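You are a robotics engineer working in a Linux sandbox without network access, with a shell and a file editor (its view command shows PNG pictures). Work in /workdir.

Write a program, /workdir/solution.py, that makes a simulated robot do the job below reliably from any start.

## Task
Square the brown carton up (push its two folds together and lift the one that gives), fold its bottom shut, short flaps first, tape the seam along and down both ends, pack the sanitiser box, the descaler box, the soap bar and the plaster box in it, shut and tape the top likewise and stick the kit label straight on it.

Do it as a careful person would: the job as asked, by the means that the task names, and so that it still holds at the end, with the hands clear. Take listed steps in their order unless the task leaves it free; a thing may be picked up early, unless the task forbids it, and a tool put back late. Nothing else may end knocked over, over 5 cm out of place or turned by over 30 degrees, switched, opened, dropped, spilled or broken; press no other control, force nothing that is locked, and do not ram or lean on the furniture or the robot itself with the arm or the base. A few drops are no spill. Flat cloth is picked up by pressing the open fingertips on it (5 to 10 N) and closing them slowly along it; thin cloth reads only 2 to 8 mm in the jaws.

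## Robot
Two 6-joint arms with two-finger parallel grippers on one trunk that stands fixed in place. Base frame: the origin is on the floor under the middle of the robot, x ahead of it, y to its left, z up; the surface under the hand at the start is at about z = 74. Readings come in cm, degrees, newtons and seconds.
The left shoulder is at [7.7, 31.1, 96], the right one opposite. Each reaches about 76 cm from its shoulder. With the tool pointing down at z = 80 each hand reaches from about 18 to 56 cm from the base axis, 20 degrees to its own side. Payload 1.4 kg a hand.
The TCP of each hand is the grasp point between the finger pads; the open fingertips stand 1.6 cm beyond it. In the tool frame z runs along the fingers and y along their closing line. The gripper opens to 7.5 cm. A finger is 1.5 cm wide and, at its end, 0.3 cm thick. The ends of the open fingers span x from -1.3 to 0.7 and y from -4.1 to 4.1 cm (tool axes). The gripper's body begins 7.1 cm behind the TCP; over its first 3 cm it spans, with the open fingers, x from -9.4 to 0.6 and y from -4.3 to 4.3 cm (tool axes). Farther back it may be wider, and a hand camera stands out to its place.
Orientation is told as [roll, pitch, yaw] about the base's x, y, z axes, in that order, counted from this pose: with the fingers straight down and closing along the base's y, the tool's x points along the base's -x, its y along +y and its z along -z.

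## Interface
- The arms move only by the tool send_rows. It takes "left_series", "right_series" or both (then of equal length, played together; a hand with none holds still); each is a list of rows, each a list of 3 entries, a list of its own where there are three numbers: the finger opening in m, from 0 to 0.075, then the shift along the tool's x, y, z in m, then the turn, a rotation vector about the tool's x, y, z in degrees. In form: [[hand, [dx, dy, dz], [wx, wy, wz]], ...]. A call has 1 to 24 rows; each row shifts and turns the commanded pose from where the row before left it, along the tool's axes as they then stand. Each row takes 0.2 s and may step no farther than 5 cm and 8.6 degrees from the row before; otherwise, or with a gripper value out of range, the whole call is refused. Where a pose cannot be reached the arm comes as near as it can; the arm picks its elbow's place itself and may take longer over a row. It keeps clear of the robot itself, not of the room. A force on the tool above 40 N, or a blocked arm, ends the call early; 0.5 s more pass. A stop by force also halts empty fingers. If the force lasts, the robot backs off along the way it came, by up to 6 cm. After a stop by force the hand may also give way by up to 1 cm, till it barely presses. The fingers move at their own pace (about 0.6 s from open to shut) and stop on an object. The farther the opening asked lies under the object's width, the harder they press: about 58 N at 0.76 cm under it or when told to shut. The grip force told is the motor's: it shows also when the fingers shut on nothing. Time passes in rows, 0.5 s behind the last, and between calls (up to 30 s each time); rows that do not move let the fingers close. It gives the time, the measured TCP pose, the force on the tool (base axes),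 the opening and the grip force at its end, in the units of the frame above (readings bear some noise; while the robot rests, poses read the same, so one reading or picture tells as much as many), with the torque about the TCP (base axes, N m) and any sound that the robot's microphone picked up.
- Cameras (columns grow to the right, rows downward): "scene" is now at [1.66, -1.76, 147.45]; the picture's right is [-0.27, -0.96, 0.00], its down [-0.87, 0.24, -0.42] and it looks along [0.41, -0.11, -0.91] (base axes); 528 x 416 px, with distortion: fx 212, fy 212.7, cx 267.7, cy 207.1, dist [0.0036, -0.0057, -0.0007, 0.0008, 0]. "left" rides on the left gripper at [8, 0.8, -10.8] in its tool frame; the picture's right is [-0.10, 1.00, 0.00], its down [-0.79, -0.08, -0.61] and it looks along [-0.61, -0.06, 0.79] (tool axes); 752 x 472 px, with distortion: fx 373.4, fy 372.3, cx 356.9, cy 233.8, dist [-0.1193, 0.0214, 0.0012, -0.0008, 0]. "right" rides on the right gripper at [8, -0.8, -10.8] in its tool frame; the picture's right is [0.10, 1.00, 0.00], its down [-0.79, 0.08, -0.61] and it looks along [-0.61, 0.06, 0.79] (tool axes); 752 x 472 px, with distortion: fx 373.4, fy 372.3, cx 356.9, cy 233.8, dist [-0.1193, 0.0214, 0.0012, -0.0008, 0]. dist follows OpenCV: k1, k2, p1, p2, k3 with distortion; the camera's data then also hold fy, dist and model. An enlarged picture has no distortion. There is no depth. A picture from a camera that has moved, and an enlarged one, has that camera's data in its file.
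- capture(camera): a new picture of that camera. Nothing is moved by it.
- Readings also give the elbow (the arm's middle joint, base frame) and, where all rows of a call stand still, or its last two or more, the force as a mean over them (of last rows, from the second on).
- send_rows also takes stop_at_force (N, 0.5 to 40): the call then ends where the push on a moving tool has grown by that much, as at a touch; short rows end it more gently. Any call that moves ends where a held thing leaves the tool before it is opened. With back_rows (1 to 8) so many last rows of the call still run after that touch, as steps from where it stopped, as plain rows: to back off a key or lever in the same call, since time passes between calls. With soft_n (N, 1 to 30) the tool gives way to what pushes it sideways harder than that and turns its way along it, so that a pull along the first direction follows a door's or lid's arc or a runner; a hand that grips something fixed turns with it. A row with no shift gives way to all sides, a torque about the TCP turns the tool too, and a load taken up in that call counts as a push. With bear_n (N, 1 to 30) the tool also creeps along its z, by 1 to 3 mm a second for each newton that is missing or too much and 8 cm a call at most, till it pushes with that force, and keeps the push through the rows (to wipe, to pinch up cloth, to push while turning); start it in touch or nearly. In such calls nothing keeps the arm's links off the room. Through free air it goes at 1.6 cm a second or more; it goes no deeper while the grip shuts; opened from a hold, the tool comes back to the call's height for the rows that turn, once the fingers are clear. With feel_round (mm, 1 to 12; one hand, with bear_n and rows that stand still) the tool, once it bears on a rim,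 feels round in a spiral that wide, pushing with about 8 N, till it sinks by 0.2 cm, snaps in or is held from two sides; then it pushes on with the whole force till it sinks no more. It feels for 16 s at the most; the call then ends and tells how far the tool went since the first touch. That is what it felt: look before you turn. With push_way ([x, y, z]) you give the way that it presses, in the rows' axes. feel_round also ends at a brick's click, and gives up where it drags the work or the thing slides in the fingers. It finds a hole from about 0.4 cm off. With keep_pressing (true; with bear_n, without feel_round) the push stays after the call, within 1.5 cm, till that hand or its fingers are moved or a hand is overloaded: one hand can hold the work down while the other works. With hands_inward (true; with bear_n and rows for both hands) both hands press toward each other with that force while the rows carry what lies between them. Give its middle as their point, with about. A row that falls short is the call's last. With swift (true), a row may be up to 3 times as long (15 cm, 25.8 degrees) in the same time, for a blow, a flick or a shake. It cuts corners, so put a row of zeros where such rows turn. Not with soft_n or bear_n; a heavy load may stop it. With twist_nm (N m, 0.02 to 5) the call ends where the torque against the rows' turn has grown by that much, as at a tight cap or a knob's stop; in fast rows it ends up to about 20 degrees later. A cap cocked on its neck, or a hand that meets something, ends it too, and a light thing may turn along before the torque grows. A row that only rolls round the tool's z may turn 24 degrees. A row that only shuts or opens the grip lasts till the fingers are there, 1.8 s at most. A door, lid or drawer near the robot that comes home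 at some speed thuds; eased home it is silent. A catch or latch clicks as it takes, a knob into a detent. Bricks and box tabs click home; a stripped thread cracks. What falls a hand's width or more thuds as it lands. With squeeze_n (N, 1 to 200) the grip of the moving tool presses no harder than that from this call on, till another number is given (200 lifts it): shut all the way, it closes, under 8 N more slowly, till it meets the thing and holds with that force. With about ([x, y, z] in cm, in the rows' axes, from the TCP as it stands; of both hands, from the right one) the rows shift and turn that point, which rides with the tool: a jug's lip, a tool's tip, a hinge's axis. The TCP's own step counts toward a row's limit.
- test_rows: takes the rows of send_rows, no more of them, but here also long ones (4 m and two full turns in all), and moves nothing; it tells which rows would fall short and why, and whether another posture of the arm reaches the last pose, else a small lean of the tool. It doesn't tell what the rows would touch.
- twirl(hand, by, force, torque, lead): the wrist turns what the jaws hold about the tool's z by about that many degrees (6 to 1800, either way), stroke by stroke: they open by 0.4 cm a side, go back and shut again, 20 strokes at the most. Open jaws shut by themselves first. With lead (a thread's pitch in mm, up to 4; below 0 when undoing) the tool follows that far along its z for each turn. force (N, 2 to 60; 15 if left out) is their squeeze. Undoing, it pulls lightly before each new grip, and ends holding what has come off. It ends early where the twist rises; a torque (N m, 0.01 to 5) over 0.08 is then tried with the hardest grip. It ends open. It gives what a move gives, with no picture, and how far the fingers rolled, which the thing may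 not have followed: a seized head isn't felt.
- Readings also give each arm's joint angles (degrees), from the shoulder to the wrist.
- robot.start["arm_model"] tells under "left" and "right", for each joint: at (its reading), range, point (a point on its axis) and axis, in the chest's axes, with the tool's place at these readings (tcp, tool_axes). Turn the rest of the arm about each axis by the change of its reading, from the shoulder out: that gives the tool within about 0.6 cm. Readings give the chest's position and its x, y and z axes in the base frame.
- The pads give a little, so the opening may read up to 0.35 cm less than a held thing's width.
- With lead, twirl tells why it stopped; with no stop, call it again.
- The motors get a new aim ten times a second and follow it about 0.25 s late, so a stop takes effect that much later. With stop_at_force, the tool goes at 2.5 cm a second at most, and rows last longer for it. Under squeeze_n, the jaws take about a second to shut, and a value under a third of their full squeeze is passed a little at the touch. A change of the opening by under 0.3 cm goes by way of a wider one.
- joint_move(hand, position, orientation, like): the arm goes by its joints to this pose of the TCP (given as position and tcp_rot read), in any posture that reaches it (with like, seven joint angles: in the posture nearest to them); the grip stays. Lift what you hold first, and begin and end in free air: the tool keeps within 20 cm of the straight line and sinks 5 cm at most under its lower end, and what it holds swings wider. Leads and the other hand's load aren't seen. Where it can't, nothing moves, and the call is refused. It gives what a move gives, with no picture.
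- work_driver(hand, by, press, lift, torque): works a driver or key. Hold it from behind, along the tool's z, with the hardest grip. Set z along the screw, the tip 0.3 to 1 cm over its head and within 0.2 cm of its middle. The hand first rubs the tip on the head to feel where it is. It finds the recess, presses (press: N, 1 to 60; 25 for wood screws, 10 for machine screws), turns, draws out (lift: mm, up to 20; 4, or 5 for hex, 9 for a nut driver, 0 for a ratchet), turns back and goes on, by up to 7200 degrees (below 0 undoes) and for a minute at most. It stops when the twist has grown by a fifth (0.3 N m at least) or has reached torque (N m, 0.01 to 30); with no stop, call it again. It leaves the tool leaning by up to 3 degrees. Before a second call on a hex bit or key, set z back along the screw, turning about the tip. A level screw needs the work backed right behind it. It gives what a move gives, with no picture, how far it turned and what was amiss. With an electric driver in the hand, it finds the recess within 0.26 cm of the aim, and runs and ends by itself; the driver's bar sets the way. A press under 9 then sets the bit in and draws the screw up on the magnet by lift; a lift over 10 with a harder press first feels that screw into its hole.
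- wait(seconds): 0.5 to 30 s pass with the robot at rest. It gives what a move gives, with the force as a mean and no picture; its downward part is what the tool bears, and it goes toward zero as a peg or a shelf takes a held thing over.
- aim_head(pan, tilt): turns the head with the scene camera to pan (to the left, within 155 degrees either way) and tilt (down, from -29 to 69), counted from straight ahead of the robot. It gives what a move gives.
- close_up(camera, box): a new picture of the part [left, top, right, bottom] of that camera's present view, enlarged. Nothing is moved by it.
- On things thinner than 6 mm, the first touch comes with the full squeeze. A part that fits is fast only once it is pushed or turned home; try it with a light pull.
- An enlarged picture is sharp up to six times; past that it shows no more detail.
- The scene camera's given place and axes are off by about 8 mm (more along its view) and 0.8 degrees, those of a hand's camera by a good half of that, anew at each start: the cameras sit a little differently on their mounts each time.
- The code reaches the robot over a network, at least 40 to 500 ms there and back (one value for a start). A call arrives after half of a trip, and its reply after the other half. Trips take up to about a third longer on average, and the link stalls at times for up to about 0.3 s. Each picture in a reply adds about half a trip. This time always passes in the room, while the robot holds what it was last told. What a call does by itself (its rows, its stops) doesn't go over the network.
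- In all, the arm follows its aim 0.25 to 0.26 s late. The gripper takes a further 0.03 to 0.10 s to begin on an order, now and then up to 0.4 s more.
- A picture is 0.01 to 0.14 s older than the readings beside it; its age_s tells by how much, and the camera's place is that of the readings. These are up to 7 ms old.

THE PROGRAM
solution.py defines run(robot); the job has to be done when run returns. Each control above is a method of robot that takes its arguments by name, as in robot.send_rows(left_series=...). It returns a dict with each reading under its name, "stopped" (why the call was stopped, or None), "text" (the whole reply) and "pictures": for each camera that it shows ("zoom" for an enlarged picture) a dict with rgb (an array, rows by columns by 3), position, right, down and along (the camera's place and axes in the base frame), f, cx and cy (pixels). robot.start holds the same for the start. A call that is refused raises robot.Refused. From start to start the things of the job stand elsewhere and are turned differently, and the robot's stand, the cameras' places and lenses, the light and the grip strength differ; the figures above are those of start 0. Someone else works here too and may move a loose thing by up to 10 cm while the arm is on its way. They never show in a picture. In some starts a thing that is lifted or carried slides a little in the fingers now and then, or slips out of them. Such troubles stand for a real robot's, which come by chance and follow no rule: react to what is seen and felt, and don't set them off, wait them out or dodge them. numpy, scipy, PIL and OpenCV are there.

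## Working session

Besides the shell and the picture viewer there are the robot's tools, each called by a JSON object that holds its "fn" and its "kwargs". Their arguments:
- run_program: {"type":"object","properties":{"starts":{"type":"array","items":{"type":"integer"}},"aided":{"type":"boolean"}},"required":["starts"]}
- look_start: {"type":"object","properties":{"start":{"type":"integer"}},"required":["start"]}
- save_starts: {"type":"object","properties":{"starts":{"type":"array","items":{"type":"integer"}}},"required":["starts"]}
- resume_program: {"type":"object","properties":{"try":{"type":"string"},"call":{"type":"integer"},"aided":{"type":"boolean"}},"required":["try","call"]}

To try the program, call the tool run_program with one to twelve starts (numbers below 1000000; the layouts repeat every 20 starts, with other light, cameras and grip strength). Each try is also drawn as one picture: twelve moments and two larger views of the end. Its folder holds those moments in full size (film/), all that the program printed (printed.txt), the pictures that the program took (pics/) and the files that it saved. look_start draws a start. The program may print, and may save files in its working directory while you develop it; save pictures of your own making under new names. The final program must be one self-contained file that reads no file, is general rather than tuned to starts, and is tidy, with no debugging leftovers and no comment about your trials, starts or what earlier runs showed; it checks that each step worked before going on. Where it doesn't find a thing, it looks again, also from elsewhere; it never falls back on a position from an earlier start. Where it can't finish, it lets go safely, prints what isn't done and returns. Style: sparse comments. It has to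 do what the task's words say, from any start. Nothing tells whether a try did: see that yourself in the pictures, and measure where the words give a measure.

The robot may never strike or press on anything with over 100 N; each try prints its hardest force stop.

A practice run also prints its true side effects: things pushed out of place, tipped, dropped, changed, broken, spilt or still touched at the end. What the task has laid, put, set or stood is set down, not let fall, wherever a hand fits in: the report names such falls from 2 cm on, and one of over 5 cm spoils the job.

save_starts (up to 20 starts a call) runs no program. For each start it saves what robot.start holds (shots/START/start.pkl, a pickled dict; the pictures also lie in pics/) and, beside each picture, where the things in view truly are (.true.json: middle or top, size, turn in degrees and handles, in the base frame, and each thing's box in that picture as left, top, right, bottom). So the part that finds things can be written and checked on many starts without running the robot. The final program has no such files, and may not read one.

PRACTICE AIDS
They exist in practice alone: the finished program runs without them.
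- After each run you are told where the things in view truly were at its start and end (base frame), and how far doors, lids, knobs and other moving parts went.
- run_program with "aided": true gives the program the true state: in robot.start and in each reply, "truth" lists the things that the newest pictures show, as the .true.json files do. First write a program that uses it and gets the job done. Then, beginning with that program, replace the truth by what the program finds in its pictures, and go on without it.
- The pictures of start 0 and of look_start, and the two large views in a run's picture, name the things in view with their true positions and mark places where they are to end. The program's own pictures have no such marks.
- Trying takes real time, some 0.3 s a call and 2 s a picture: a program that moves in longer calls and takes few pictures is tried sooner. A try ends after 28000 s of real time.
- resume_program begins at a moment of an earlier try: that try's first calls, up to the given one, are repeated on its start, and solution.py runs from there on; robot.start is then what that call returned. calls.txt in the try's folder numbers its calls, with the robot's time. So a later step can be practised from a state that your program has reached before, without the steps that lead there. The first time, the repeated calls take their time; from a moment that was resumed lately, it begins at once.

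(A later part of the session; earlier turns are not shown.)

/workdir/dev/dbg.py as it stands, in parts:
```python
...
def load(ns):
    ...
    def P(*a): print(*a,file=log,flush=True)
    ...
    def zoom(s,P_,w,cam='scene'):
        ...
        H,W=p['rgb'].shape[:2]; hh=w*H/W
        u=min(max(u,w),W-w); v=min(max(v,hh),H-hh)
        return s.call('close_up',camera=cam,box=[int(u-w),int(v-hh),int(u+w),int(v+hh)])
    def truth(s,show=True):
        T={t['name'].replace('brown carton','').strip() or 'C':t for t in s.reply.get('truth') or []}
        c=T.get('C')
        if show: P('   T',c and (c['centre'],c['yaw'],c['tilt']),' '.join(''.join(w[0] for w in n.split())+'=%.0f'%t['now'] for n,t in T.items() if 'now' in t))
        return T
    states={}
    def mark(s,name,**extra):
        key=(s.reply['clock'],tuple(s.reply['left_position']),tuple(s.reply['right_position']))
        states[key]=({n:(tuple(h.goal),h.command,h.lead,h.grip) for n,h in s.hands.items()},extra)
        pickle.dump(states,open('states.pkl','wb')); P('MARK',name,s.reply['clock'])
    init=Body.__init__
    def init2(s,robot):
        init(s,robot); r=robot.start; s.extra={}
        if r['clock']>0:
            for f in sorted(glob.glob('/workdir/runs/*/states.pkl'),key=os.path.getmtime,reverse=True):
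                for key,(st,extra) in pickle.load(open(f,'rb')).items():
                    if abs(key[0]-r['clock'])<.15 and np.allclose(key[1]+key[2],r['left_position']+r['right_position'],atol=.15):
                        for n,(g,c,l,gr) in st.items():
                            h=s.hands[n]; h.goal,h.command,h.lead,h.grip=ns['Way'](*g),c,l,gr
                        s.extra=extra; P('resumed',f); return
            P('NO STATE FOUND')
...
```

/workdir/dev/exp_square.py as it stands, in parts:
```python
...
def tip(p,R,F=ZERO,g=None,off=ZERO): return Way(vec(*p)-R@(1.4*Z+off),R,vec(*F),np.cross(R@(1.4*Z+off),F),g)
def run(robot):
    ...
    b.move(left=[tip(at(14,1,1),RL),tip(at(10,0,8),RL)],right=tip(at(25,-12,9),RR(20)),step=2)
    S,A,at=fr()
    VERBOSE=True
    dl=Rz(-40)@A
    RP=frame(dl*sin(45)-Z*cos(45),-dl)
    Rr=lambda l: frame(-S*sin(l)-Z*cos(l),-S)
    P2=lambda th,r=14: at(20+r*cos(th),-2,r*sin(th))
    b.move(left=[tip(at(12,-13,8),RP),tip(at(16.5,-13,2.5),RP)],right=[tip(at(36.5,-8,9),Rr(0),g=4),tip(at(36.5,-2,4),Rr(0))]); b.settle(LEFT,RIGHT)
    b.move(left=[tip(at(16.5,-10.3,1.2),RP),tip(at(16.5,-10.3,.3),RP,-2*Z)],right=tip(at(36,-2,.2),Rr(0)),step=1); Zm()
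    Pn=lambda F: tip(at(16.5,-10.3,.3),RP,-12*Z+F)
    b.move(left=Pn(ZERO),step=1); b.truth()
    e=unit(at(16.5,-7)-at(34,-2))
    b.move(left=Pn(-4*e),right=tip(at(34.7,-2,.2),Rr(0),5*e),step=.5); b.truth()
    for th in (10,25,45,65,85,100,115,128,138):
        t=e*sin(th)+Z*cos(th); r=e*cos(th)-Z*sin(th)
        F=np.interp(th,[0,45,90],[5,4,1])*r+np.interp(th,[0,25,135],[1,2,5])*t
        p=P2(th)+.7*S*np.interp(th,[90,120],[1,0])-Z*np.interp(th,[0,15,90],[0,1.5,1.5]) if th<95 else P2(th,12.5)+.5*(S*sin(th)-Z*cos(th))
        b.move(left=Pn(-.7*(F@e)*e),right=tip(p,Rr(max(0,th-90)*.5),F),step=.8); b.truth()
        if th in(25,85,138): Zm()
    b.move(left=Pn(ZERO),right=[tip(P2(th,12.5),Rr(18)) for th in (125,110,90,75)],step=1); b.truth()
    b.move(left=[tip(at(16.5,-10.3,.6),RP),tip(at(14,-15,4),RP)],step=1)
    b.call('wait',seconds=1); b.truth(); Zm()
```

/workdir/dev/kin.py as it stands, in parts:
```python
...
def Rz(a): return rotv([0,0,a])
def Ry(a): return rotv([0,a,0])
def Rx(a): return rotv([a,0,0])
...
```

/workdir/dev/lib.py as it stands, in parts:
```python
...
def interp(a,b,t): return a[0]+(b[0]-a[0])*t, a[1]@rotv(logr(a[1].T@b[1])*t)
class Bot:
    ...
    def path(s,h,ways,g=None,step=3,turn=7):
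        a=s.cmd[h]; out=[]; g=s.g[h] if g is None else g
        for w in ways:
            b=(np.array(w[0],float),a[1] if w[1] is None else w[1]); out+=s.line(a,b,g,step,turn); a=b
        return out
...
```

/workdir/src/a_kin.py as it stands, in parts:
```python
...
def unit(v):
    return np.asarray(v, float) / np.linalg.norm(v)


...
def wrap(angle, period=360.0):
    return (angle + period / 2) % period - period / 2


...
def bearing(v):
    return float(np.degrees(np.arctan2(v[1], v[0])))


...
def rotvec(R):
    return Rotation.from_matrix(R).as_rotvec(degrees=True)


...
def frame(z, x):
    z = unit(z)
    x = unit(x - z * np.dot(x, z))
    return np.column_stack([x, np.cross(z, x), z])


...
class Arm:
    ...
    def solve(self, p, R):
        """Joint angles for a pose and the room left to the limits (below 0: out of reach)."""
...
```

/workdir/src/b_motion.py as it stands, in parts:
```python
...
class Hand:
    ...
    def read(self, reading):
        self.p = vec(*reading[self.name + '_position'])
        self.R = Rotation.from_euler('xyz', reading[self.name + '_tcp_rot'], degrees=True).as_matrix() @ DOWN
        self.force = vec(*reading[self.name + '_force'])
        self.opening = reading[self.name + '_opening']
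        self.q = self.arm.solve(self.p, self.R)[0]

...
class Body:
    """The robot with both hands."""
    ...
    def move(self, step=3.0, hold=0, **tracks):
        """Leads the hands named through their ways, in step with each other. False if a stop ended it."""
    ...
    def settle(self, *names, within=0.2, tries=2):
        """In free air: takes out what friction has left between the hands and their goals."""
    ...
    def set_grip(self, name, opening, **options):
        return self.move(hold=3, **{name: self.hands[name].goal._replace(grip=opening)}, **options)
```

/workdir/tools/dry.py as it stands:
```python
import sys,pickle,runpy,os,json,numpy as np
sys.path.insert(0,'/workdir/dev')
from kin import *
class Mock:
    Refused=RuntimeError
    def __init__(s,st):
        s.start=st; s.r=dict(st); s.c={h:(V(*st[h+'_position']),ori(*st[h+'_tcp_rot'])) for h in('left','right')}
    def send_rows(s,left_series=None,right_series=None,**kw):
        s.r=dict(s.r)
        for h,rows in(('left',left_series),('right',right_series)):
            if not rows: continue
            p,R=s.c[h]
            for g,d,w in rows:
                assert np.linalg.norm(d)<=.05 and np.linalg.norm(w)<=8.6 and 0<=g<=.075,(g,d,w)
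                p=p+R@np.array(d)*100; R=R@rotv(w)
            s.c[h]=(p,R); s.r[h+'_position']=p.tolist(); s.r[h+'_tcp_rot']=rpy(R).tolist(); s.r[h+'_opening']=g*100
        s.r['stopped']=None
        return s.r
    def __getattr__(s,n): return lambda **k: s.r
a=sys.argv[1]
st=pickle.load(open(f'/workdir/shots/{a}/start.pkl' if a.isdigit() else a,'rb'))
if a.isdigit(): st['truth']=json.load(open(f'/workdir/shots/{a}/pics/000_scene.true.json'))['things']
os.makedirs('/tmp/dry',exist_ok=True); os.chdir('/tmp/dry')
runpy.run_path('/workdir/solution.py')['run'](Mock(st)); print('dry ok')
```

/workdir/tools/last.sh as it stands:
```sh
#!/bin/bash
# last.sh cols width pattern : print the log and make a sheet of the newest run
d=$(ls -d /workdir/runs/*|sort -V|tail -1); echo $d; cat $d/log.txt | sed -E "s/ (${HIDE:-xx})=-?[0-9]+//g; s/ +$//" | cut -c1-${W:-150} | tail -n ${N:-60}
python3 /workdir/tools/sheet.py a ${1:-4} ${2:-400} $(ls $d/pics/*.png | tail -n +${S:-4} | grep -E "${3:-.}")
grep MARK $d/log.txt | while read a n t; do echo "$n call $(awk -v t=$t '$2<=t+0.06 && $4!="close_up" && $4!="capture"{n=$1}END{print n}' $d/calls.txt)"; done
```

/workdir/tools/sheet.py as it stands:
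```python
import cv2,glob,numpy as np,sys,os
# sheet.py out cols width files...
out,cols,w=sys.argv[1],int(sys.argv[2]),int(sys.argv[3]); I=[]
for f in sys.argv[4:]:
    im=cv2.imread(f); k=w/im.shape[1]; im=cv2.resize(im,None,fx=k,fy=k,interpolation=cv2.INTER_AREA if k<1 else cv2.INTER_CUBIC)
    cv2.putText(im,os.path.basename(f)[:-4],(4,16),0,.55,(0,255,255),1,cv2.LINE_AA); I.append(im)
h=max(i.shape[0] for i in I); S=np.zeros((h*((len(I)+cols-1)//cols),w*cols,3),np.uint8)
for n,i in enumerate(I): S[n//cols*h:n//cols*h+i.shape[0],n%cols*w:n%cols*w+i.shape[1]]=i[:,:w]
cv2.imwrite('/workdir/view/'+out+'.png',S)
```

{"fn": "run_program", "kwargs": {"starts": [2], "aided": true}}

```text
start 2: the program ran to its end; ended at 60 s after 35 calls; force stops 0; side effects: none; picture: runs/043_start2/film.png
truly, at the start (base frame, cm): brown carton middle [46.9, -7.4, 74.2], turned -81.0 degrees; sanitiser box middle [36.3, 16.4, 76.6], turned 75.0 degrees; brown carton inside top [42.5, -8.2, 81.3], turned -81.0 degrees; descaler box middle [38.9, 28.1, 76.3], turned 80.0 degrees; soap bar middle [44.5, 14.5, 76.1], turned 75.0 degrees; plaster box middle [47.1, 26.3, 76.2], turned 80.0 degrees; kit label middle [57.5, 16.2, 81.5], turned -77.0 degrees; brown carton left bottom flap middle [38.2, -5.8, 74.8], turned to 0.0 degrees (shut 90.0, open 0.0); brown carton front bottom flap middle [38.4, -8.9, 74.2], turned to 0.0 degrees (shut 90.0, open 0.0); brown carton left wall middle [46.4, -4.5, 74.8], turned to 2.0 degrees (shut 90.0, open 0.0); brown carton back bottom flap middle [40.7, -22.7, 75.1], turned to 0.0 degrees (shut 90.0, open 0.0); brown carton back wall middle [49.2, -21.2, 75.1], turned to 178.0 degrees (shut 90.0, open 0.0); brown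 carton left top flap middle [54.5, -3.1, 74.8], turned to 0.0 degrees (shut 90.0, open 0.0); stores board middle [41.7, 21.3, 74.4], turned 77.0 degrees; brown carton front top flap middle [55.4, -6.0, 74.2], turned to 0.0 degrees (shut 90.0, open 0.0); brown carton back top flap middle [57.7, -19.8, 75.1], turned to 0.0 degrees (shut 90.0, open 0.0)
truly, at the end (base frame, cm): brown carton middle [46.7, -7.1, 74.2], turned -80.0 degrees; sanitiser box middle [36.3, 16.4, 76.6], turned 75.0 degrees; brown carton inside top [42.3, -7.8, 81.3], turned -80.0 degrees; descaler box middle [38.9, 28.1, 76.3], turned 80.0 degrees; soap bar middle [44.5, 14.5, 76.1], turned 75.0 degrees; plaster box middle [47.1, 26.3, 76.2], turned 80.0 degrees; kit label middle [57.5, 16.2, 81.5], turned -77.0 degrees; brown carton right bottom flap middle [40.5, -19.5, 81.2], turned to -1.1 degrees (shut 90.0, open 0.0); brown carton right wall middle [48.6, -18.1, 81.3], turned to 81.6 degrees (shut 90.0, open 0.0); brown carton front bottom flap middle [38.2, -8.5, 74.2], turned to -0.0 degrees (shut 90.0, open 0.0); brown carton back bottom flap middle [39.0, -10.4, 90.1], turned to -28.9 degrees (shut 90.0, open 0.0); brown carton back wall middle [47.1, -9.1, 88.4], turned to 98.4 degrees (shut 90.0, open 0.0); brown carton right top flap middle [56.7, -16.7, 81.3], turned to 0.7 degrees (shut 90.0, open 0.0); brown carton left bottom flap middle [37.1, 0.6, 81.3], turned to 0.0 degrees (shut 90.0, open 0.0); brown carton back top flap middle [55.6, -7.6, 88.4], turned to -0.3 degrees (shut 90.0, open 0.0); brown carton left wall middle [45.2, 2.0, 81.3], turned to 81.6 degrees (shut 90.0, open 0.0)
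truly, parts that move: brown carton left bottom flap turns from 90 (shut) to 0 (open) degrees: 0 at the start, 0 to 0 on the way, 0 at the end; brown carton front bottom flap turns from 90 (shut) to 0 (open) degrees: 0 at the start, -0.1 to 0.4 on the way, -0 at the end; brown carton left wall turns from 90 (shut) to 0 (open) degrees: 2 at the start, 2 to 88.8 on the way, 81.6 at the end; brown carton back bottom flap turns from 90 (shut) to 0 (open) degrees: 0 at the start, -33.2 to 0.2 on the way, -28.9 at the end; brown carton back wall turns from 90 (shut) to 0 (open) degrees: 178 at the start, 45 to 178 on the way, 98.4 at the end; brown carton left top flap turns from 90 (shut) to 0 (open) degrees: 0 at the start, -0.4 to 0 on the way, -0.4 at the end; brown carton front top flap turns from 90 (shut) to 0 (open) degrees: 0 at the start, 0 to 0.9 on the way, 0.8 at the end; brown carton back top flap turns from 90 (shut) to 0 (open) degrees: 0 at the start, -0.3 to 0 on the way, -0.3 at the end
```

```bash
cd /workdir; HIDE='ltf|ftf|btf|rtf|bw|lbf' tools/last.sh 3 420 zoom
```

```text
/workdir/runs/043_start2
   T ([46.9, -7.4, 74.2], -81.0, 0) fbf=0 lw=2 bbf=0
   T ([47.5, -8.0, 74.2], -80.0, 0) bbf=-4 lw=2 fbf=0
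   T ([47.5, -8.0, 74.2], -80.0, 1) bbf=-33 lw=2 fbf=0
   T ([47.5, -8.0, 74.2], -80.0, 0) lw=2 bbf=-29 fbf=0
   T ([47.5, -8.0, 74.2], -80.0, 0) lw=2 fbf=0 bbf=-29
   T ([46.8, -7.2, 74.2], -80.0, 0) lw=2 bbf=-29 fbf=0
MARK cracked 25.3
L 35.6 [ 37.  -16.   75.2] err [ 0.  -0.6  0. ] [-1.  1. -1.] F [-4.  4. 15.] o 0.0
   T ([46.8, -7.2, 74.2], -80.0, 0) bbf=-29 fbf=-0 rbf=-0 lw=2
L 37.4 [ 37.  -16.   75.2] err [ 0.  -0.7  0.1] [-1.  0. -1.] F [-3.  2. 14.] o 0.0
R 37.4 [ 47.1 -32.   75.4] err [-1.2  0.1  0.1] [ 1.  1. -0.] F [ 4. -7.  4.] o 0.0
   T ([46.8, -7.1, 74.2], -80.0, 0) bbf=-29 fbf=-0 rbf=-0 lw=2
R 38.6 [ 47.1 -31.8  77.3] err [-1.2 -0.  -1. ] [ 0.  1. -0.] F [ 4. -6. -1.] o 0.0
   T ([46.8, -7.1, 74.2], -80.0, 0) bbf=-29 fbf=-0 rbf=-0 lw=5
R 40.2 [ 46.9 -30.8  80.5] err [-1.1 -0.4 -1.1] [-1.  1.  0.] F [ 5. -7. -1.] o 0.0
   T ([46.8, -7.1, 74.2], -80.0, 0) fbf=-0 bbf=-29 rbf=-0 lw=18
R 42.1 [ 46.4 -28.1  84.4] err [-1.  -0.9 -0.6] [-1.  1. -0.] F [ 4. -7.  2.] o 0.0
   T ([46.8, -7.1, 74.2], -80.0, 0) fbf=0 rbf=-0 bbf=-29 lw=38
R 43.9 [ 45.7 -24.2  87.1] err [-1.1 -0.6  0.4] [-2.  0.  0.] F [ 1. -5.  5.] o 0.0
   T ([46.8, -7.1, 74.2], -80.0, 0) fbf=0 rbf=-0 bbf=-29 lw=61
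R 45.6 [ 44.9 -19.7  88.2] err [-1.6  0.9  0. ] [1. 2. 1.] F [ 0. -1. -1.] o 0.0
   T ([46.8, -7.1, 74.2], -80.0, 0) rbf=-0 fbf=0 bbf=-29 lw=89
R 47.1 [ 44.4 -16.7  88.1] err [-1.6  0.9 -0.4] [1. 2. 0.] F [ 2. -1.  1.] o 0.0
   T ([46.8, -7.1, 74.2], -80.0, 0) rbf=-0 fbf=0 rw=104 bbf=-29
R 48.7 [ 43.9 -13.5  87.2] err [-1.8  0.9 -0.5] [1. 2. 1.] F [ 1. -2.  0.] o 0.0
   T ([46.8, -7.1, 74.2], -80.0, 0) rbf=-2 fbf=-0 rw=119 bbf=-29
R 50.1 [ 43.4 -11.1  85.9] err [-1.8  0.8 -1.1] [1. 2. 1.] F [ 0. -1.  1.] o 0.0
   T ([46.8, -7.1, 74.2], -80.0, 0) rbf=-5 rw=134 fbf=-0 bbf=-29
R 51.3 [43.1 -9.5 84.5] err [-1.5 -0.5  0. ] [ 1.  3. -1.] F [ 0. -7. 13.] o 0.0
   T ([46.8, -7.1, 74.2], -80.0, 0) rbf=-5 rw=135 fbf=0 bbf=-29
R 55.3 [ 45.2 -21.4  87.8] err [-1.  -0.4 -0.6] [-0.  0.  0.] F [-3.  1. -0.] o 0.0
   T ([46.8, -7.1, 74.2], -80.0, 0) rbf=-1 fbf=-0 rw=82 bbf=-29 lw=82
L 58.7 [ 32.  -15.5  78.9] err [-0.   0.2 -0.5] [1. 0. 0.] F [ 1. -4. -0.] o 0.0
   T ([46.7, -7.1, 74.2], -80.0, 0) rbf=-1 rw=82 fbf=-0 bbf=-29 lw=82
MARK square 60.2
cracked call 12
square call 34
```

```bash
cd /workdir; cp solution.py dev/exp_square.py
cat > tools/standup.py <<'E'
import glob,itertools,sys
for f in sorted(glob.glob('/workdir/src/[ab]*.py')): exec(open(f).read())
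np.set_printoptions(precision=1,suppress=True)
# carton frame: x=S, y=A, z=U; origin tube centre
def flap(name,ang):
    n={'back':Z,'right':X,'left':-X}[name]; half=7.2 if name=='back' else 10.2
    out=-Y*cos(ang)+n*sin(ang)
    return half*n-5*Y,out,np.cross(n,Y)
res=[]
for hand,(name,ang),beta,off,sg,fy in itertools.product(HANDS,[('back',30),('right',0),('left',0)],range(-60,61,15),(-4,0,4),(1,-1),(0,180)):
    arm=Arm(hand); h,out,al=flap(name,ang)
    z=-out*cos(beta)+al*sin(beta); y=sg*np.cross(out,al); Rg=np.column_stack([np.cross(y,z),y,z]); pg=h+4.3*out+off*al
    worst=[]
    for c0,yaw,c1 in ((46,-8,81.3),-81,(43,-20,86.3)),((40,-15,81.3),-95,(38,-20,86.3)),((52,-15,81.3),-90,(49,-20,86.3)):
        R0=Rz(yaw); R1=Rz(fy-15)@Rx(-90); w=rotvec(R1@R0.T); m=99
        for t in np.linspace(0,1,7):
            R=rot(t*w)@R0; c=vec(*c0)+(vec(*c1)-c0)*t; c[2]=74+abs(R[2])@vec(10.4,12.2,7.4)+(2 if 0<t<1 else 0)
            m=min(m,arm.solve(c+R@pg,R@Rg)[1])
            if t==0: m=min(m,arm.solve(c+R@(pg-5*z),R@Rg)[1]); z0=R@z; x0=R@Rg[:,0]
        worst.append(m)
    res.append((min(worst),hand,name,beta,off,sg,fy,np.array(worst),z0,x0,R@z))
for r in sorted(res,key=lambda r:-r[0])[:14]: print(*r[1:])
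E
python3 tools/standup.py
```

```text
left back -60 0 -1 0 [29.3 30.1 34.2] [ 0.4 -0.9 -0.2] [ 0.8  0.5 -0.4] [ 0.8 -0.5 -0.4]
left back -45 4 -1 0 [29.9 29.3 26.9] [ 0.6 -0.7 -0.4] [ 0.6  0.7 -0.4] [ 0.6 -0.5 -0.6]
left back -60 4 -1 0 [20.9 22.4 36.2] [ 0.4 -0.9 -0.2] [ 0.8  0.5 -0.4] [ 0.8 -0.5 -0.4]
right right -60 4 1 180 [26.4 20.2 24. ] [ 0.5  0.  -0.9] [-0.9 -0.  -0.5] [ 0.2  0.8 -0.5]
left back -60 -4 -1 0 [34.1 34.1 18.7] [ 0.4 -0.9 -0.2] [ 0.8  0.5 -0.4] [ 0.8 -0.5 -0.4]
right back 15 4 1 180 [22.8 22.1 18.2] [ 0.8  0.3 -0.5] [ 0.2 -1.  -0.1] [ 0.4  0.4 -0.8]
right back 15 0 1 180 [16.6 14.  20.2] [ 0.8  0.3 -0.5] [ 0.2 -1.  -0.1] [ 0.4  0.4 -0.8]
right back 0 -4 1 180 [19.3 17.7 13.9] [ 0.9  0.  -0.5] [ 0. -1.  0.] [ 0.1  0.5 -0.9]
right right -45 4 1 180 [26.6 12.1 22.7] [ 0.7  0.  -0.7] [-0.7 -0.  -0.7] [ 0.2  0.7 -0.7]
right right -60 0 1 180 [15.2 19.7 11.9] [ 0.5  0.  -0.9] [-0.9 -0.  -0.5] [ 0.2  0.8 -0.5]
left back -45 0 -1 0 [27.3 37.8 11.7] [ 0.6 -0.7 -0.4] [ 0.6  0.7 -0.4] [ 0.6 -0.5 -0.6]
right back 30 4 1 180 [13.6  7.5 17.9] [ 0.8  0.5 -0.4] [ 0.4 -0.9 -0.2] [ 0.6  0.3 -0.8]
right back 15 -4 1 180 [11.8  6.8 15.8] [ 0.8  0.3 -0.5] [ 0.2 -1.  -0.1] [ 0.4  0.4 -0.8]
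right right -45 0 1 180 [13.1  6.4 11.9] [ 0.7  0.  -0.7] [-0.7 -0.  -0.7] [ 0.2  0.7 -0.7]
```

```bash
cd /workdir; cat >> dev/dbg.py <<'E'
def pose(T,th=None):
    "tube centre and axes [S,A,U] fitted to the parts in view"
    L={'front bottom flap':(0,-5.05,-7.17),'back bottom flap':(0,-5.05,7.17),'left bottom flap':(-10.17,-4.7,0),'right bottom flap':(10.17,-4.7,0)}
    L.update({k.replace('bottom','top'):(v[0],-v[1],v[2]) for k,v in list(L.items())})
    a=[v for k,v in L.items() if k in T]; w=[T[k]['pivot'] for k in L if k in T]
    for k,v in {'C':(0,0,-7.17),'back wall':(0,0,7.17),'left wall':(-10.17,0,0),'right wall':(10.17,0,0)}.items():
        if k in T: a.append(v); w.append(T[k]['centre'])
    a,w=np.array(a,float),np.array(w,float)
    from scipy.spatial.transform import Rotation
    R=Rotation.align_vectors(w-w.mean(0),a-a.mean(0))[0].as_matrix()
    return w.mean(0)-R@a.mean(0),R
E
cat > solution.py <<'E'
import sys,os
sys.path.insert(0,'/workdir/dev')
import dbg; dbg.load(globals())
def run(robot):
    global VERBOSE
    VERBOSE=False
    b=Body(robot)
    b.move(left=Way(b.left.p+vec(-3,8,10)),right=Way(vec(38,-36,98),DOWN))
    T=b.truth(); c,R0=dbg.pose(T); P(c,R0)
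    R0=Rz(T['C']['yaw'])
    ang=-T['back bottom flap']['now']
    out=-Y*cos(ang)+Z*sin(ang); al=-X; beta=-50
    z=-out*cos(beta)+al*sin(beta); y=-np.cross(out,al); Rg=np.column_stack([np.cross(y,z),y,z])
    pg=vec(0,-5.05,7.17)+4.6*out+2*al
    G=lambda c,R,back=0,g=None: Way(c+R@(pg-back*z),R@Rg,grip=g)
    VERBOSE=True
    b.move(left=G(c,R0,8,4)); b.move(left=G(c,R0),step=1.5,hold=2); b.settle(LEFT)
    b.set_grip(LEFT,0); b.truth(); b.zoom(c,75)
    c1=vec(42,-20,86.3); R1=Rz(-20)@Rx(-90); w=rotvec(R1@R0.T)
    ways=[]
    for t in np.linspace(0,1,9):
        R=rot(t*w)@R0; p=c+(c1-c)*t; p[2]=74+abs(R[2])@vec(10.4,12.2,7.4)+2.5
        ways.append(G(p,R))
    b.move(left=ways,hold=2,step=2); T=b.truth(); cc,RR=dbg.pose(T); P(cc,rotvec(RR@R1.T)); b.zoom(c1,75)
    b.move(left=G(c1-.7*Z,R1),step=.7,hold=2); T=b.truth(); cc,RR=dbg.pose(T); P(cc,rotvec(RR@R1.T))
    b.set_grip(LEFT,3); b.move(left=G(c1,R1,8),step=1.5)
    T=b.truth(); cc,RR=dbg.pose(T); P(cc,rotvec(RR@R1.T)); b.zoom(c1,75)
    b.mark('stood')
E
cat > tools/dry.py.new <<'E'
E
rm tools/dry.py.new; ls runs/043_start2; tail -3 runs/043_start2/calls.txt | cut -c1-150
```

```text
calls.txt
film
film.png
log.txt
pics
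printed.txt
rec.jsonl
solution.py
states.pkl
33 58.7 s send_rows
34 60.2 s wait
35 60.3 s close_up
```

{"fn": "resume_program", "kwargs": {"try": "043_start2", "call": 34, "aided": true}}

```text
start 2: the program crashed; ended at 84 s after 15 calls; force stops 0; side effects: none; picture: runs/044_start2/film.png
truly, at the start (base frame, cm): brown carton middle [46.9, -7.4, 74.2], turned -81.0 degrees; sanitiser box middle [36.3, 16.4, 76.6], turned 75.0 degrees; brown carton inside top [42.5, -8.2, 81.3], turned -81.0 degrees; descaler box middle [38.9, 28.1, 76.3], turned 80.0 degrees; soap bar middle [44.5, 14.5, 76.1], turned 75.0 degrees; plaster box middle [47.1, 26.3, 76.2], turned 80.0 degrees; kit label middle [57.5, 16.2, 81.5], turned -77.0 degrees; brown carton left bottom flap middle [38.2, -5.8, 74.8], turned to 0.0 degrees (shut 90.0, open 0.0); brown carton front bottom flap middle [38.4, -8.9, 74.2], turned to 0.0 degrees (shut 90.0, open 0.0); brown carton left wall middle [46.4, -4.5, 74.8], turned to 2.0 degrees (shut 90.0, open 0.0); brown carton back bottom flap middle [40.7, -22.7, 75.1], turned to 0.0 degrees (shut 90.0, open 0.0); brown carton back wall middle [49.2, -21.2, 75.1], turned to 178.0 degrees (shut 90.0, open 0.0); brown carton left top flap middle [54.5, -3.1, 74.8], turned to 0.0 degrees (shut 90.0, open 0.0); stores board middle [41.7, 21.3, 74.4], turned 77.0 degrees; brown carton front top flap middle [55.4, -6.0, 74.2], turned to 0.0 degrees (shut 90.0, open 0.0); brown carton back top flap middle [57.7, -19.8, 75.1], turned to 0.0 degrees (shut 90.0, open 0.0)
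truly, at the end (base frame, cm): brown carton middle [38.2, -26.1, 86.1], turned -18.0 degrees; sanitiser box middle [36.3, 16.4, 76.6], turned 75.0 degrees; brown carton inside top [40.4, -19.2, 90.6], turned -18.0 degrees; descaler box middle [38.9, 28.1, 76.3], turned 80.0 degrees; soap bar middle [44.5, 14.5, 76.1], turned 75.0 degrees; plaster box middle [47.1, 26.3, 76.2], turned 80.0 degrees; kit label middle [57.5, 16.2, 81.5], turned -77.0 degrees; brown carton front bottom flap middle [38.2, -26.1, 94.8], turned to -0.0 degrees (shut 90.0, open 0.0); brown carton back bottom flap middle [45.3, -11.6, 94.3], turned to -29.6 degrees (shut 90.0, open 0.0); brown carton left bottom flap middle [31.8, -16.5, 94.4], turned to 0.0 degrees (shut 90.0, open 0.0); brown carton back wall middle [44.8, -13.3, 86.1], turned to 99.7 degrees (shut 90.0, open 0.0); brown carton right bottom flap middle [51.2, -22.8, 94.4], turned to -1.0 degrees (shut 90.0, open 0.0); brown carton left wall middle [31.8, -16.5, 86.1], turned to 80.3 degrees (shut 90.0, open 0.0); brown carton right wall middle [51.2, -22.8, 86.1], turned to 80.3 degrees (shut 90.0, open 0.0); brown carton front top flap middle [38.3, -26.0, 77.5], turned to 0.6 degrees (shut 90.0, open 0.0); red tape gun middle [47.4, -44.4, 76.9], turned 8.0 degrees
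truly, parts that move: brown carton left bottom flap turns from 90 (shut) to 0 (open) degrees: 0 at the start, 0 to 0 on the way, 0 at the end; brown carton front bottom flap turns from 90 (shut) to 0 (open) degrees: 0 at the start, -0.1 to 0.2 on the way, -0 at the end; brown carton left wall turns from 90 (shut) to 0 (open) degrees: 2 at the start, 2 to 135 on the way, 80.3 at the end; brown carton back bottom flap turns from 90 (shut) to 0 (open) degrees: 0 at the start, -35.9 to 0 on the way, -29.6 at the end; brown carton back wall turns from 90 (shut) to 0 (open) degrees: 178 at the start, 45 to 178 on the way, 99.7 at the end; brown carton left top flap turns from 90 (shut) to 0 (open) degrees: 0 at the start, -0.2 to 0 on the way, -0.1 at the end; brown carton front top flap turns from 90 (shut) to 0 (open) degrees: 0 at the start, 0 to 0.6 on the way, 0.6 at the end; brown carton back top flap turns from 90 (shut) to 0 (open) degrees: 0 at the start, -0.3 to 0 on the way, -0.3 at the end
Traceback (most recent call last):
  File "solution.py", line 28, in run
    b.mark('stood')
    ~~~~~~^^^^^^^^^
  File "/workdir/dev/dbg.py", line 34, in mark
    key=(s.reply['clock'],tuple(s.reply['left_position']),tuple(s.reply['right_position']))
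         ~~~~~~~^^^^^^^^^
KeyError: 'clock'
```

```bash
cd /workdir; S=1 HIDE='bw|lw' tools/last.sh 3 420 zoom
```

```text
/workdir/runs/044_start2
NO STATE FOUND
   T ([46.7, -7.0, 74.2], -80.0, 0) bbf=-29 lbf=0 fbf=-0 btf=-0 ltf=-0 ftf=0
[46.85 -8.01 81.02] [[ 0.17  0.99  0.01]
 [-0.98  0.17 -0.08]
 [-0.08  0.    1.  ]]
L 64.4 [32.1 -2.4 92.9] err [-0.4  0.9  0.2] [ 1. -0.  1.] F [ 0. -2. -2.] o 3.98
L 66.6 [37.6 -7.6 90.4] err [-0.3  0.1  1.3] [-1. -1. -0.] F [-1.  2.  1.] o 3.98
L 67.6 [37.6 -7.6 90.4] err [-0.1  0.   0.3] [-0. -0. -0.] F [-2.  2.  0.] o 3.98
L 68.6 [37.6 -7.6 90.4] err [ 0.2 -0.2  0.8] [-1. -1.  0.] F [-1.  1.  0.] o 3.98
L 70.1 [37.6 -7.6 90.4] err [ 0.2 -0.2  0.8] [-1. -1.  0.] F [-1.  1. -0.] o 0.25
   T ([46.8, -7.2, 74.5], -79.0, 2) bbf=-28 lbf=0 fbf=-0 btf=-0 ltf=-0 ftf=1
L 78.8 [ 43.3 -10.5  97.8] err [-0.4  1.   0.3] [1. 0. 1.] F [-0. -0. -0.] o 0.23
   T ([38.3, -25.5, 87.9], -18.0, 87) bbf=-31 fbf=-0 lbf=0 rbf=-1 rw=81 btf=-0 ftf=1
[ 41.46 -19.06  88.26] [ 2.54 -0.74 -1.54]
L 80.9 [ 43.3 -10.5  94.7] err [-0.4  0.8  0.9] [-1.  0.  1.] F [-0.  1.  2.] o 0.23
   T ([38.2, -26.0, 86.2], -18.0, 90) bbf=-30 fbf=-0 lbf=0 rbf=-1 rw=80 btf=-0 ltf=-0
[ 41.49 -19.7   86.24] [-0.77 -0.67 -0.85]
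L 82.5 [ 43.3 -10.5  94.7] err [-0.2  0.6  1. ] [-1. -0.  1.] F [0. 1. 1.] o 2.95
L 84.3 [38.4 -6.1 99.9] err [-0.5  0.3  1.6] [-1. -1.  0.] F [ 1. -2.  0.] o 2.95
   T ([38.2, -26.1, 86.1], -18.0, 90) fbf=-0 bbf=-30 lbf=0 rbf=-1 rw=80 ftf=1
[ 41.41 -19.64  86.12] [ 0.18  0.51 -1.46]
```

View /workdir/view/a.png

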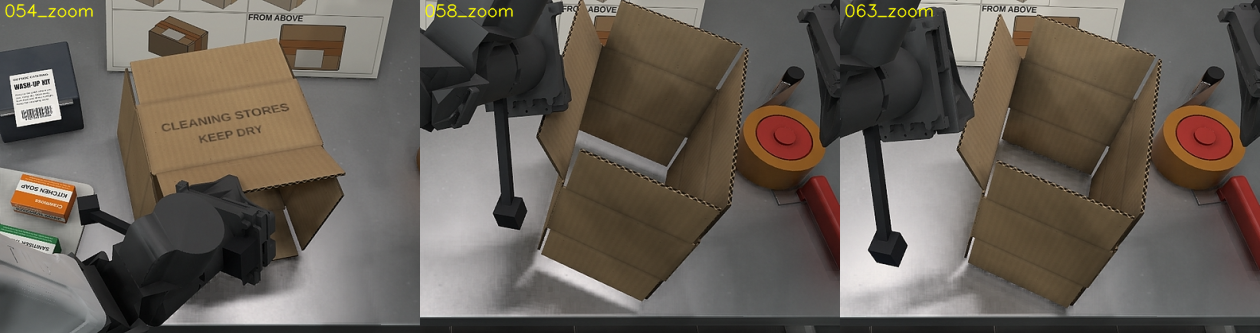

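```bash
cd /workdir; cp solution.py dev/exp_stand.py; cat runs/044_start2/calls.txt | sed -n '32,60p' | tr '\n' ';'; python3 -c "
import pickle; print(list(pickle.load(open('runs/043_start2/states.pkl','rb'))))"
```

```text
32 55.5 s send_rows;33 58.8 s send_rows;34 60.4 s wait;35 62.4 s send_rows;36 64.4 s send_rows;37 66.6 s send_rows;38 67.6 s send_rows;39 68.6 s send_rows;40 70.1 s send_rows;41 70.2 s capture;42 70.3 s close_up;43 75.8 s send_rows;44 78.8 s send_rows;45 78.9 s close_up;46 80.9 s send_rows;47 82.5 s send_rows;48 84.3 s send_rows;49 84.4 s close_up;[(25.3, (46.29, -6.9, 82.96), (33.9, -24.68, 82.84)), (60.2, (31.97, -15.19, 78.39), (44.25, -21.79, 87.1))]
```

```bash
cd /workdir; python3 - <<'E'
s=open('dev/dbg.py').read()
s=s.replace("key=(s.reply['clock'],tuple(s.reply['left_position']),tuple(s.reply['right_position']))","key=(s.clock,tuple(s.left.p),tuple(s.right.p))").replace("P('MARK',name,s.reply['clock'])","P('MARK',name,s.clock)")
s=s.replace("abs(key[0]-r['clock'])<.15","abs(key[0]-r['clock'])<3").replace("atol=.15","atol=.4")
s=s.replace("    states={}\n","""    states={}
    call=Body.call
    def call2(s,c,**k):
        r=call(s,c,**k); s.clock=r.get('clock',getattr(s,'clock',0)); return r
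    Body.call=call2
""")
open('dev/dbg.py','w').write(s)
s=open('dev/exp_square.py').read()
s=s.replace("for AS in (6,13,20,30),(40,50),(60,):","for AS in (6,13,20,28,33),:").replace("b.move(right=tip(at(22,-11,5),RR(38)),step=2)","b.move(right=tip(at(22,-12.5,3.2),RR(38)),step=1)")
s=s.replace("step=1); Zm()","step=1)").replace("    VERBOSE=True\n","")
i=s.index("    for th in (10,25"); 
s=s[:i]+'''    def W(th,k=1):
        t=e*sin(th)+Z*cos(th); r=e*cos(th)-Z*sin(th)
        F=np.interp(th,[0,45,90],[5,4,1])*r+np.interp(th,[0,25,135],[1,3,4])*t
        p=P2(th)+.4*S*np.interp(th,[0,60],[0,1])-Z*np.interp(th,[0,15,90],[.5,1,1.5]) if th<95 else P2(th,12.5)+.6*(S*sin(th)-Z*cos(th))
        return tip(p,Rr(np.interp(th,[0,60,100],[20,10,20])),k*F)
    b.move(right=[W(th) for th in (10,25,45,65,85,100)],step=.8); b.truth()
    b.mark('open')
    for hold in (0,3,10,25):
        b.move(right=[W(th) for th in (115,128,137)],step=.8); b.truth()
        if hold: b.call('wait',seconds=hold)
        b.move(right=[W(th,0) for th in (128,115,100,85,75)],step=.8); P('hold',hold); b.truth()
        b.call('wait',seconds=10); b.truth()
    b.call('wait',seconds=30); b.truth()
    b.call('wait',seconds=30); b.truth()
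'''
open('solution.py','w').write(s)
E
python3 tools/dry.py 2 2>&1 | tail -1
```

```text
dry ok
```

{"fn": "run_program", "kwargs": {"starts": [2], "aided": true}}

```text
start 2: the program ran to its end; ended at 219 s after 35 calls; force stops 0; side effects: kit carton front bottom is still touched; picture: runs/045_start2/film.png
truly, at the start (base frame, cm): brown carton middle [46.9, -7.4, 74.2], turned -81.0 degrees; sanitiser box middle [36.3, 16.4, 76.6], turned 75.0 degrees; brown carton inside top [42.5, -8.2, 81.3], turned -81.0 degrees; descaler box middle [38.9, 28.1, 76.3], turned 80.0 degrees; soap bar middle [44.5, 14.5, 76.1], turned 75.0 degrees; plaster box middle [47.1, 26.3, 76.2], turned 80.0 degrees; kit label middle [57.5, 16.2, 81.5], turned -77.0 degrees; brown carton left bottom flap middle [38.2, -5.8, 74.8], turned to 0.0 degrees (shut 90.0, open 0.0); brown carton front bottom flap middle [38.4, -8.9, 74.2], turned to 0.0 degrees (shut 90.0, open 0.0); brown carton left wall middle [46.4, -4.5, 74.8], turned to 2.0 degrees (shut 90.0, open 0.0); brown carton back bottom flap middle [40.7, -22.7, 75.1], turned to 0.0 degrees (shut 90.0, open 0.0); brown carton back wall middle [49.2, -21.2, 75.1], turned to 178.0 degrees (shut 90.0, open 0.0); brown carton left top flap middle [54.5, -3.1, 74.8], turned to 0.0 degrees (shut 90.0, open 0.0); stores board middle [41.7, 21.3, 74.4], turned 77.0 degrees; brown carton front top flap middle [55.4, -6.0, 74.2], turned to 0.0 degrees (shut 90.0, open 0.0); brown carton back top flap middle [57.7, -19.8, 75.1], turned to 0.0 degrees (shut 90.0, open 0.0)
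truly, at the end (base frame, cm): brown carton middle [46.8, -7.2, 74.2], turned -79.0 degrees; sanitiser box middle [36.3, 16.4, 76.6], turned 75.0 degrees; brown carton inside top [42.4, -8.0, 81.4], turned -79.0 degrees; descaler box middle [38.9, 28.1, 76.3], turned 80.0 degrees; soap bar middle [44.5, 14.5, 76.1], turned 75.0 degrees; plaster box middle [47.1, 26.3, 76.2], turned 80.0 degrees; kit label middle [57.5, 16.2, 81.5], turned -77.0 degrees; brown carton right bottom flap middle [40.5, -18.5, 81.3], turned to -1.3 degrees (shut 90.0, open 0.0); brown carton front bottom flap middle [38.3, -8.7, 74.2], turned to -0.1 degrees (shut 90.0, open 0.0); brown carton right wall middle [48.6, -16.9, 81.4], turned to 92.0 degrees (shut 90.0, open 0.0); brown carton back wall middle [46.7, -6.7, 88.5], turned to 88.0 degrees (shut 90.0, open 0.0); brown carton back bottom flap middle [38.4, -8.2, 89.7], turned to -18.5 degrees (shut 90.0, open 0.0); brown carton left bottom flap middle [36.8, 1.6, 81.4], turned to -0.0 degrees (shut 90.0, open 0.0); brown carton back top flap middle [55.2, -5.1, 88.5], turned to 0.0 degrees (shut 90.0, open 0.0); brown carton front top flap middle [55.3, -5.6, 74.2], turned to 0.4 degrees (shut 90.0, open 0.0); brown carton left wall middle [44.9, 3.1, 81.4], turned to 92.0 degrees (shut 90.0, open 0.0)
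truly, parts that move: brown carton left bottom flap turns from 90 (shut) to 0 (open) degrees: 0 at the start, 0 to 0 on the way, -0 at the end; brown carton front bottom flap turns from 90 (shut) to 0 (open) degrees: 0 at the start, -0.1 to 0.3 on the way, -0.1 at the end; brown carton left wall turns from 90 (shut) to 0 (open) degrees: 2 at the start, 2 to 135 on the way, 92 at the end; brown carton back bottom flap turns from 90 (shut) to 0 (open) degrees: 0 at the start, -44.9 to 0 on the way, -18.5 at the end; brown carton back wall turns from 90 (shut) to 0 (open) degrees: 178 at the start, 45 to 178 on the way, 88 at the end; brown carton left top flap turns from 90 (shut) to 0 (open) degrees: 0 at the start, -0.1 to 0 on the way, -0.1 at the end; brown carton front top flap turns from 90 (shut) to 0 (open) degrees: 0 at the start, 0 to 0.5 on the way, 0.4 at the end; brown carton back top flap turns from 90 (shut) to 0 (open) degrees: 0 at the start, 0 to 0 on the way, 0 at the end
```

```bash
cd /workdir; HIDE='ltf|ftf|btf|rtf|lbf|fbf' tools/last.sh 3 420 . 2>/dev/null
```

```text
/workdir/runs/045_start2
   T ([46.9, -7.4, 74.2], -81.0, 0) lw=2 bbf=0 bw=178
   T ([47.3, -7.8, 74.2], -81.0, 0) bbf=-3 bw=178 lw=2
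   T ([47.3, -7.8, 74.2], -80.0, 0) bbf=-45 bw=178 lw=2
   T ([46.6, -7.0, 74.2], -80.0, 0) lw=2 bbf=-19 bw=178
MARK cracked 23.7
   T ([46.6, -7.0, 74.2], -80.0, 0) bbf=-19 bw=178 lw=2
   T ([46.6, -7.0, 74.2], -80.0, 0) bbf=-19 bw=178 lw=2
   T ([46.6, -7.0, 74.2], -80.0, 0) bbf=-19 bw=79 lw=101
MARK open 43.0
   T ([46.6, -7.0, 74.2], -80.0, 0) bbf=-19 bw=45 lw=135
hold 0
   T ([46.6, -7.0, 74.2], -80.0, 0) bw=101 bbf=-19 lw=79
   T ([46.6, -7.0, 74.2], -80.0, 0) bw=101 bbf=-19 lw=79
   T ([46.6, -7.0, 74.2], -80.0, 0) bbf=-19 bw=45 lw=135
hold 3
   T ([46.6, -7.0, 74.2], -80.0, 0) bw=90 bbf=-19 lw=90
   T ([46.6, -7.1, 74.2], -80.0, 0) bw=90 bbf=-19 lw=90
   T ([46.6, -7.1, 74.2], -80.0, 0) bbf=-19 bw=45 lw=135
hold 10
   T ([46.7, -7.1, 74.2], -80.0, 0) bw=88 bbf=-19 lw=92
   T ([46.7, -7.1, 74.2], -80.0, 0) bw=88 bbf=-19 lw=92
   T ([46.7, -7.1, 74.2], -80.0, 0) bbf=-18 bw=45 lw=135
hold 25
   T ([46.7, -7.1, 74.2], -80.0, 0) bw=88 bbf=-18 lw=92
   T ([46.7, -7.1, 74.2], -80.0, 0) bw=88 bbf=-18 lw=92
   T ([46.7, -7.1, 74.2], -79.0, 0) bw=88 bbf=-18 lw=92
   T ([46.8, -7.2, 74.2], -79.0, 0) bw=88 bbf=-18 lw=92
cracked call 10
open call 18
```

```bash
cd /workdir
cat > dev/flow.py <<'E'
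TABLE=74.0
class Place:
    def __init__(s,origin,yaw): s.o=vec(origin[0],origin[1],TABLE); s.yaw=yaw; s.R=Rz(yaw); s.u,s.v=s.R[:,0],s.R[:,1]
    def __call__(s,a,b,z=0): return s.o+a*s.u+b*s.v+z*Z
def lean(toward,angle,x): return frame(unit(toward)*sin(angle)-Z*cos(angle),x)
def see_flat(b):
    c=b.truth()['C']; return Place(vec(*c['centre'])-10*Rz(c['yaw'])@X,c['yaw'])
def see_box(b):
    c,R=dbg.pose(b.truth()); yaw=wrap(bearing(R[:,0]),180); P('   box',c.round(1),round(yaw),'tilt',round(np.degrees(np.arccos(abs(R[2,1]))))); return Place(c,yaw)

def crack(b):
    at=see_flat(b); S,A=at.u,at.v
    RL=Rz(-45)@Ry(-30)@DOWN
    RR=lambda l: lean(A,l,-S)
    d=unit(at(17,1)-at(22,-12))
    H=lambda f: tip(at(17,1,1.2),RL,-11*Z-f*d)
    b.move(left=[tip(at(-5,0,18),RL,g=0),tip(at(17,1,4),RL)],right=[tip(at(24,-8,18),Rz(-45)@Ry(-15)@DOWN,g=0),tip(at(22,-13.7,3),RR(0),g=0)],hold=2)
    b.settle(LEFT,RIGHT)
    b.move(left=tip(at(17,1,1),RL),right=tip(at(22,-13.7,0),RR(0),(0,0,-1)),step=1)
    b.move(left=[H(0),H(3)],step=.7)
    b.move(right=[tip(at(22,-12.3),RR(0),-Z),tip(at(22,-12.2),RR(0),3*d-Z)],step=.5)
    b.move(right=[tip(at(22,-11.9,0),RR(38),5*d)],step=1)
    fs=lambda a: np.interp(a,[0,35,65,80],[5,3,2,2])
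    ft=lambda a: np.interp(a,[0,13,80],[0,3.5,7])
    b.move(right=[tip(at(22,-5-6.8*cos(a),.3+6.8*sin(a)),RR(38),fs(a)*(d*cos(a)-Z*sin(a))+ft(a)*(d*sin(a)+Z*cos(a))) for a in (6,13,20,28,36,44)],step=.7)
    b.call('wait',seconds=3); b.truth()
    b.move(right=tip(at(22,-12.5,3.6),RR(38)),step=1)
    b.move(left=[tip(at(17,1,1),RL),tip(at(10,0,8),RL)],right=tip(at(25,-14,8),RR(25)),step=2)

def square(b):
    at=see_flat(b); S,A=at.u,at.v
    dl=Rz(-20)@A
    RP=lean(dl,50,Rz(90)@dl)
    Rr=lambda l: lean(-S,l,-A)
    a0=-4
    P2=lambda th,r=14: at(20+r*cos(th),a0,.35+r*sin(th))
    b.move(left=[tip(at(12,-14,8),RP),tip(at(17,-13.5,2.2),RP)],right=[tip(at(35.5,-8,9),Rr(10)),tip(at(35.5,a0,4),Rr(20))]); b.settle(LEFT,RIGHT)
    b.move(left=[tip(at(17.3,-10.2,1),RP),tip(at(17.3,-10.2,.3),RP,-2*Z)],right=tip(at(35.5,a0,.1),Rr(20)),step=1)
    Pn=lambda F: tip(at(17.3,-10.2,.3),RP,-12*Z+F)
    b.move(left=Pn(ZERO),step=1)
    e=unit(at(17.3,-9)-at(34,a0))
    b.move(left=Pn(-3*e),right=tip(at(34,a0,.1),Rr(20),5*e),step=.5)
    def W(th,k=1):
        t=e*sin(th)+Z*cos(th); r=e*cos(th)-Z*sin(th)
        F=np.interp(th,[0,45,90],[5,4,1])*r+np.interp(th,[0,25,135],[1,3,4])*t
        p=P2(th)+.4*S*np.interp(th,[0,60],[0,1])-Z*np.interp(th,[0,15,90],[.5,1,1.5]) if th<95 else P2(th,12.5)+.6*(S*sin(th)-Z*cos(th))
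        return tip(p,Rr(np.interp(th,[0,60,100],[20,10,20])),k*F)
    b.move(right=[W(th) for th in (10,25,45,65,85,100,115,128,137)],step=.8); b.truth()
    b.call('wait',seconds=5)
    b.move(right=[W(th,0) for th in (128,115,100,85,75)],step=.8)
    b.move(left=[tip(at(17.3,-10.2,.6),RP),tip(at(16,-15,4),RP)],step=1)
    b.move(left=Way(b.left.p+vec(-3,8,10)),right=Way(vec(38,-36,98),DOWN))

def stand(b):
    T=b.truth(); R0=Rz(T['C']['yaw']); c=vec(*T['C']['centre'])+7.17*Z
    ang=-T['back bottom flap']['now']
    out=-Y*cos(ang)+Z*sin(ang); al=-X; beta=-50
    z=-out*cos(beta)+al*sin(beta); y=-np.cross(out,al); Rg=np.column_stack([np.cross(y,z),y,z])
    pg=vec(0,-5.05,7.17)+4.6*out+2*al
    G=lambda c,R,back=0,g=None: Way(c+R@(pg-back*z),R@Rg,grip=g)
    b.move(left=G(c,R0,8,4)); b.move(left=G(c,R0),step=1.5,hold=2); b.settle(LEFT)
    b.set_grip(LEFT,0)
    c1=vec(42,-20,86.3); R1=Rz(-20)@Rx(-90); w=rotvec(R1@R0.T)
    ways=[]
    for t in np.linspace(0,1,9):
        R=rot(t*w)@R0; p=c+(c1-c)*t; p[2]=74+abs(R[2])@vec(10.4,12.2,7.4)+2.5
        ways.append(G(p,R))
    b.move(left=ways,hold=2,step=2)
    b.move(left=G(c1-.7*Z,R1),step=.7,hold=2)
    b.set_grip(LEFT,3); b.move(left=G(c1,R1,8),step=1.5)

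def short_flaps(b,rim=16.9):
    global VERBOSE
    at=see_box(b); e,n=at.u,at.v
    RL=lean(Rz(-30)@e,32,-(Rz(-30)@e)); RR=lean(e,12,-n)
    def W(side,R,ph,f=0,r=5.3,gap=.5):
        inn=-side*e; nrm=inn*cos(ph)-Z*sin(ph)
        return tip(at(side*10.17,0,rim)+r*(inn*sin(ph)+Z*cos(ph))-gap*nrm,R,f*nrm,0)
    b.move(left=[Way(at(-13,8,30),RL),W(-1,RL,0,r=10,gap=4),W(-1,RL,0,gap=3.5)],right=[Way(at(8,-4,30),RR),W(1,RR,0,r=10,gap=2.5),W(1,RR,0,gap=2.5)],step=2); b.settle(LEFT,RIGHT)
    VERBOSE=True
    for ph in (0,20,45,70,90,110,130):
        f=np.interp(ph,[0,20,130],[0,3,7])
        b.move(left=W(-1,RL,ph,f),right=W(1,RR,ph,f),step=.7); b.truth()
        if ph in (0,70,130): b.zoom(at(0,0,17),75)
    b.call('wait',seconds=4); b.truth()
    b.move(left=[W(-1,RL,ph) for ph in(110,90,70,45)],right=[W(1,RR,ph) for ph in (110,90,70,45)],step=1)
    b.move(left=Way(at(-14,8,30)),right=Way(at(8,-8,30))); see_box(b); b.zoom(at(0,0,17),75)
E
cat > dev/runner.py <<'E'
import sys,os
sys.path.insert(0,'/workdir/dev')
import dbg; dbg.load(globals())
exec(open('/workdir/dev/flow.py').read())
STAGES='@STAGES@'.split()
def run(robot):
    global VERBOSE
    b=Body(robot)
    for name in STAGES:
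        VERBOSE=False; P('==',name); globals()[name](b); b.mark(name,**b.extra)
E
cat > tools/go.sh <<'E'
#!/bin/bash
# go.sh "stages": write solution.py for these stages
sed "s/@STAGES@/$1/" /workdir/dev/runner.py > /workdir/solution.py
E
chmod +x tools/go.sh; tools/go.sh "crack square stand"
cat >> dev/dbg.py <<'E'
E
python3 - <<'E'
s=open('/workdir/dev/dbg.py').read()
s=s.replace("        pickle.dump(states,open('states.pkl','wb'));","        pickle.dump(states,open('states.pkl','wb')); pickle.dump({k:v for k,v in s.full.items() if k!='pictures'}|{'pictures':s.robot.start['pictures']},open(name+'.pkl','wb'));")
s=s.replace("s.clock=r.get('clock',getattr(s,'clock',0)); return r","s.clock=r.get('clock',getattr(s,'clock',0)); s.full=r if 'clock' in r else getattr(s,'full',r); return r")
open('/workdir/dev/dbg.py','w').write(s)
E
python3 tools/dry.py 2 2>&1 | tail -1
```

```text
<run_path>.Trouble: the left hand cannot reach [31. -2. 89.]
```

```bash
cd /workdir; sed -i 's/b.move(left=Way(b.left.p+vec(-3,8,10)),right=/b.move(left=tip(at(12,-16,14),lean(Rz(-45)@A,45,Rz(45)@A)),right=/' dev/flow.py; python3 tools/dry.py 2 2>&1 | tail -1
```

```text
<run_path>.Trouble: the left hand cannot reach [31. -2. 89.]
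```

```bash
cd /workdir; sed -i "s/^os.makedirs/for t in st['truth']:\n    if a.isdigit() and 'back bottom' in t['name']: t['now']=-22\nos.makedirs/" tools/dry.py; python3 tools/dry.py 2 2>&1 | tail -1
```

```text
dry ok
```

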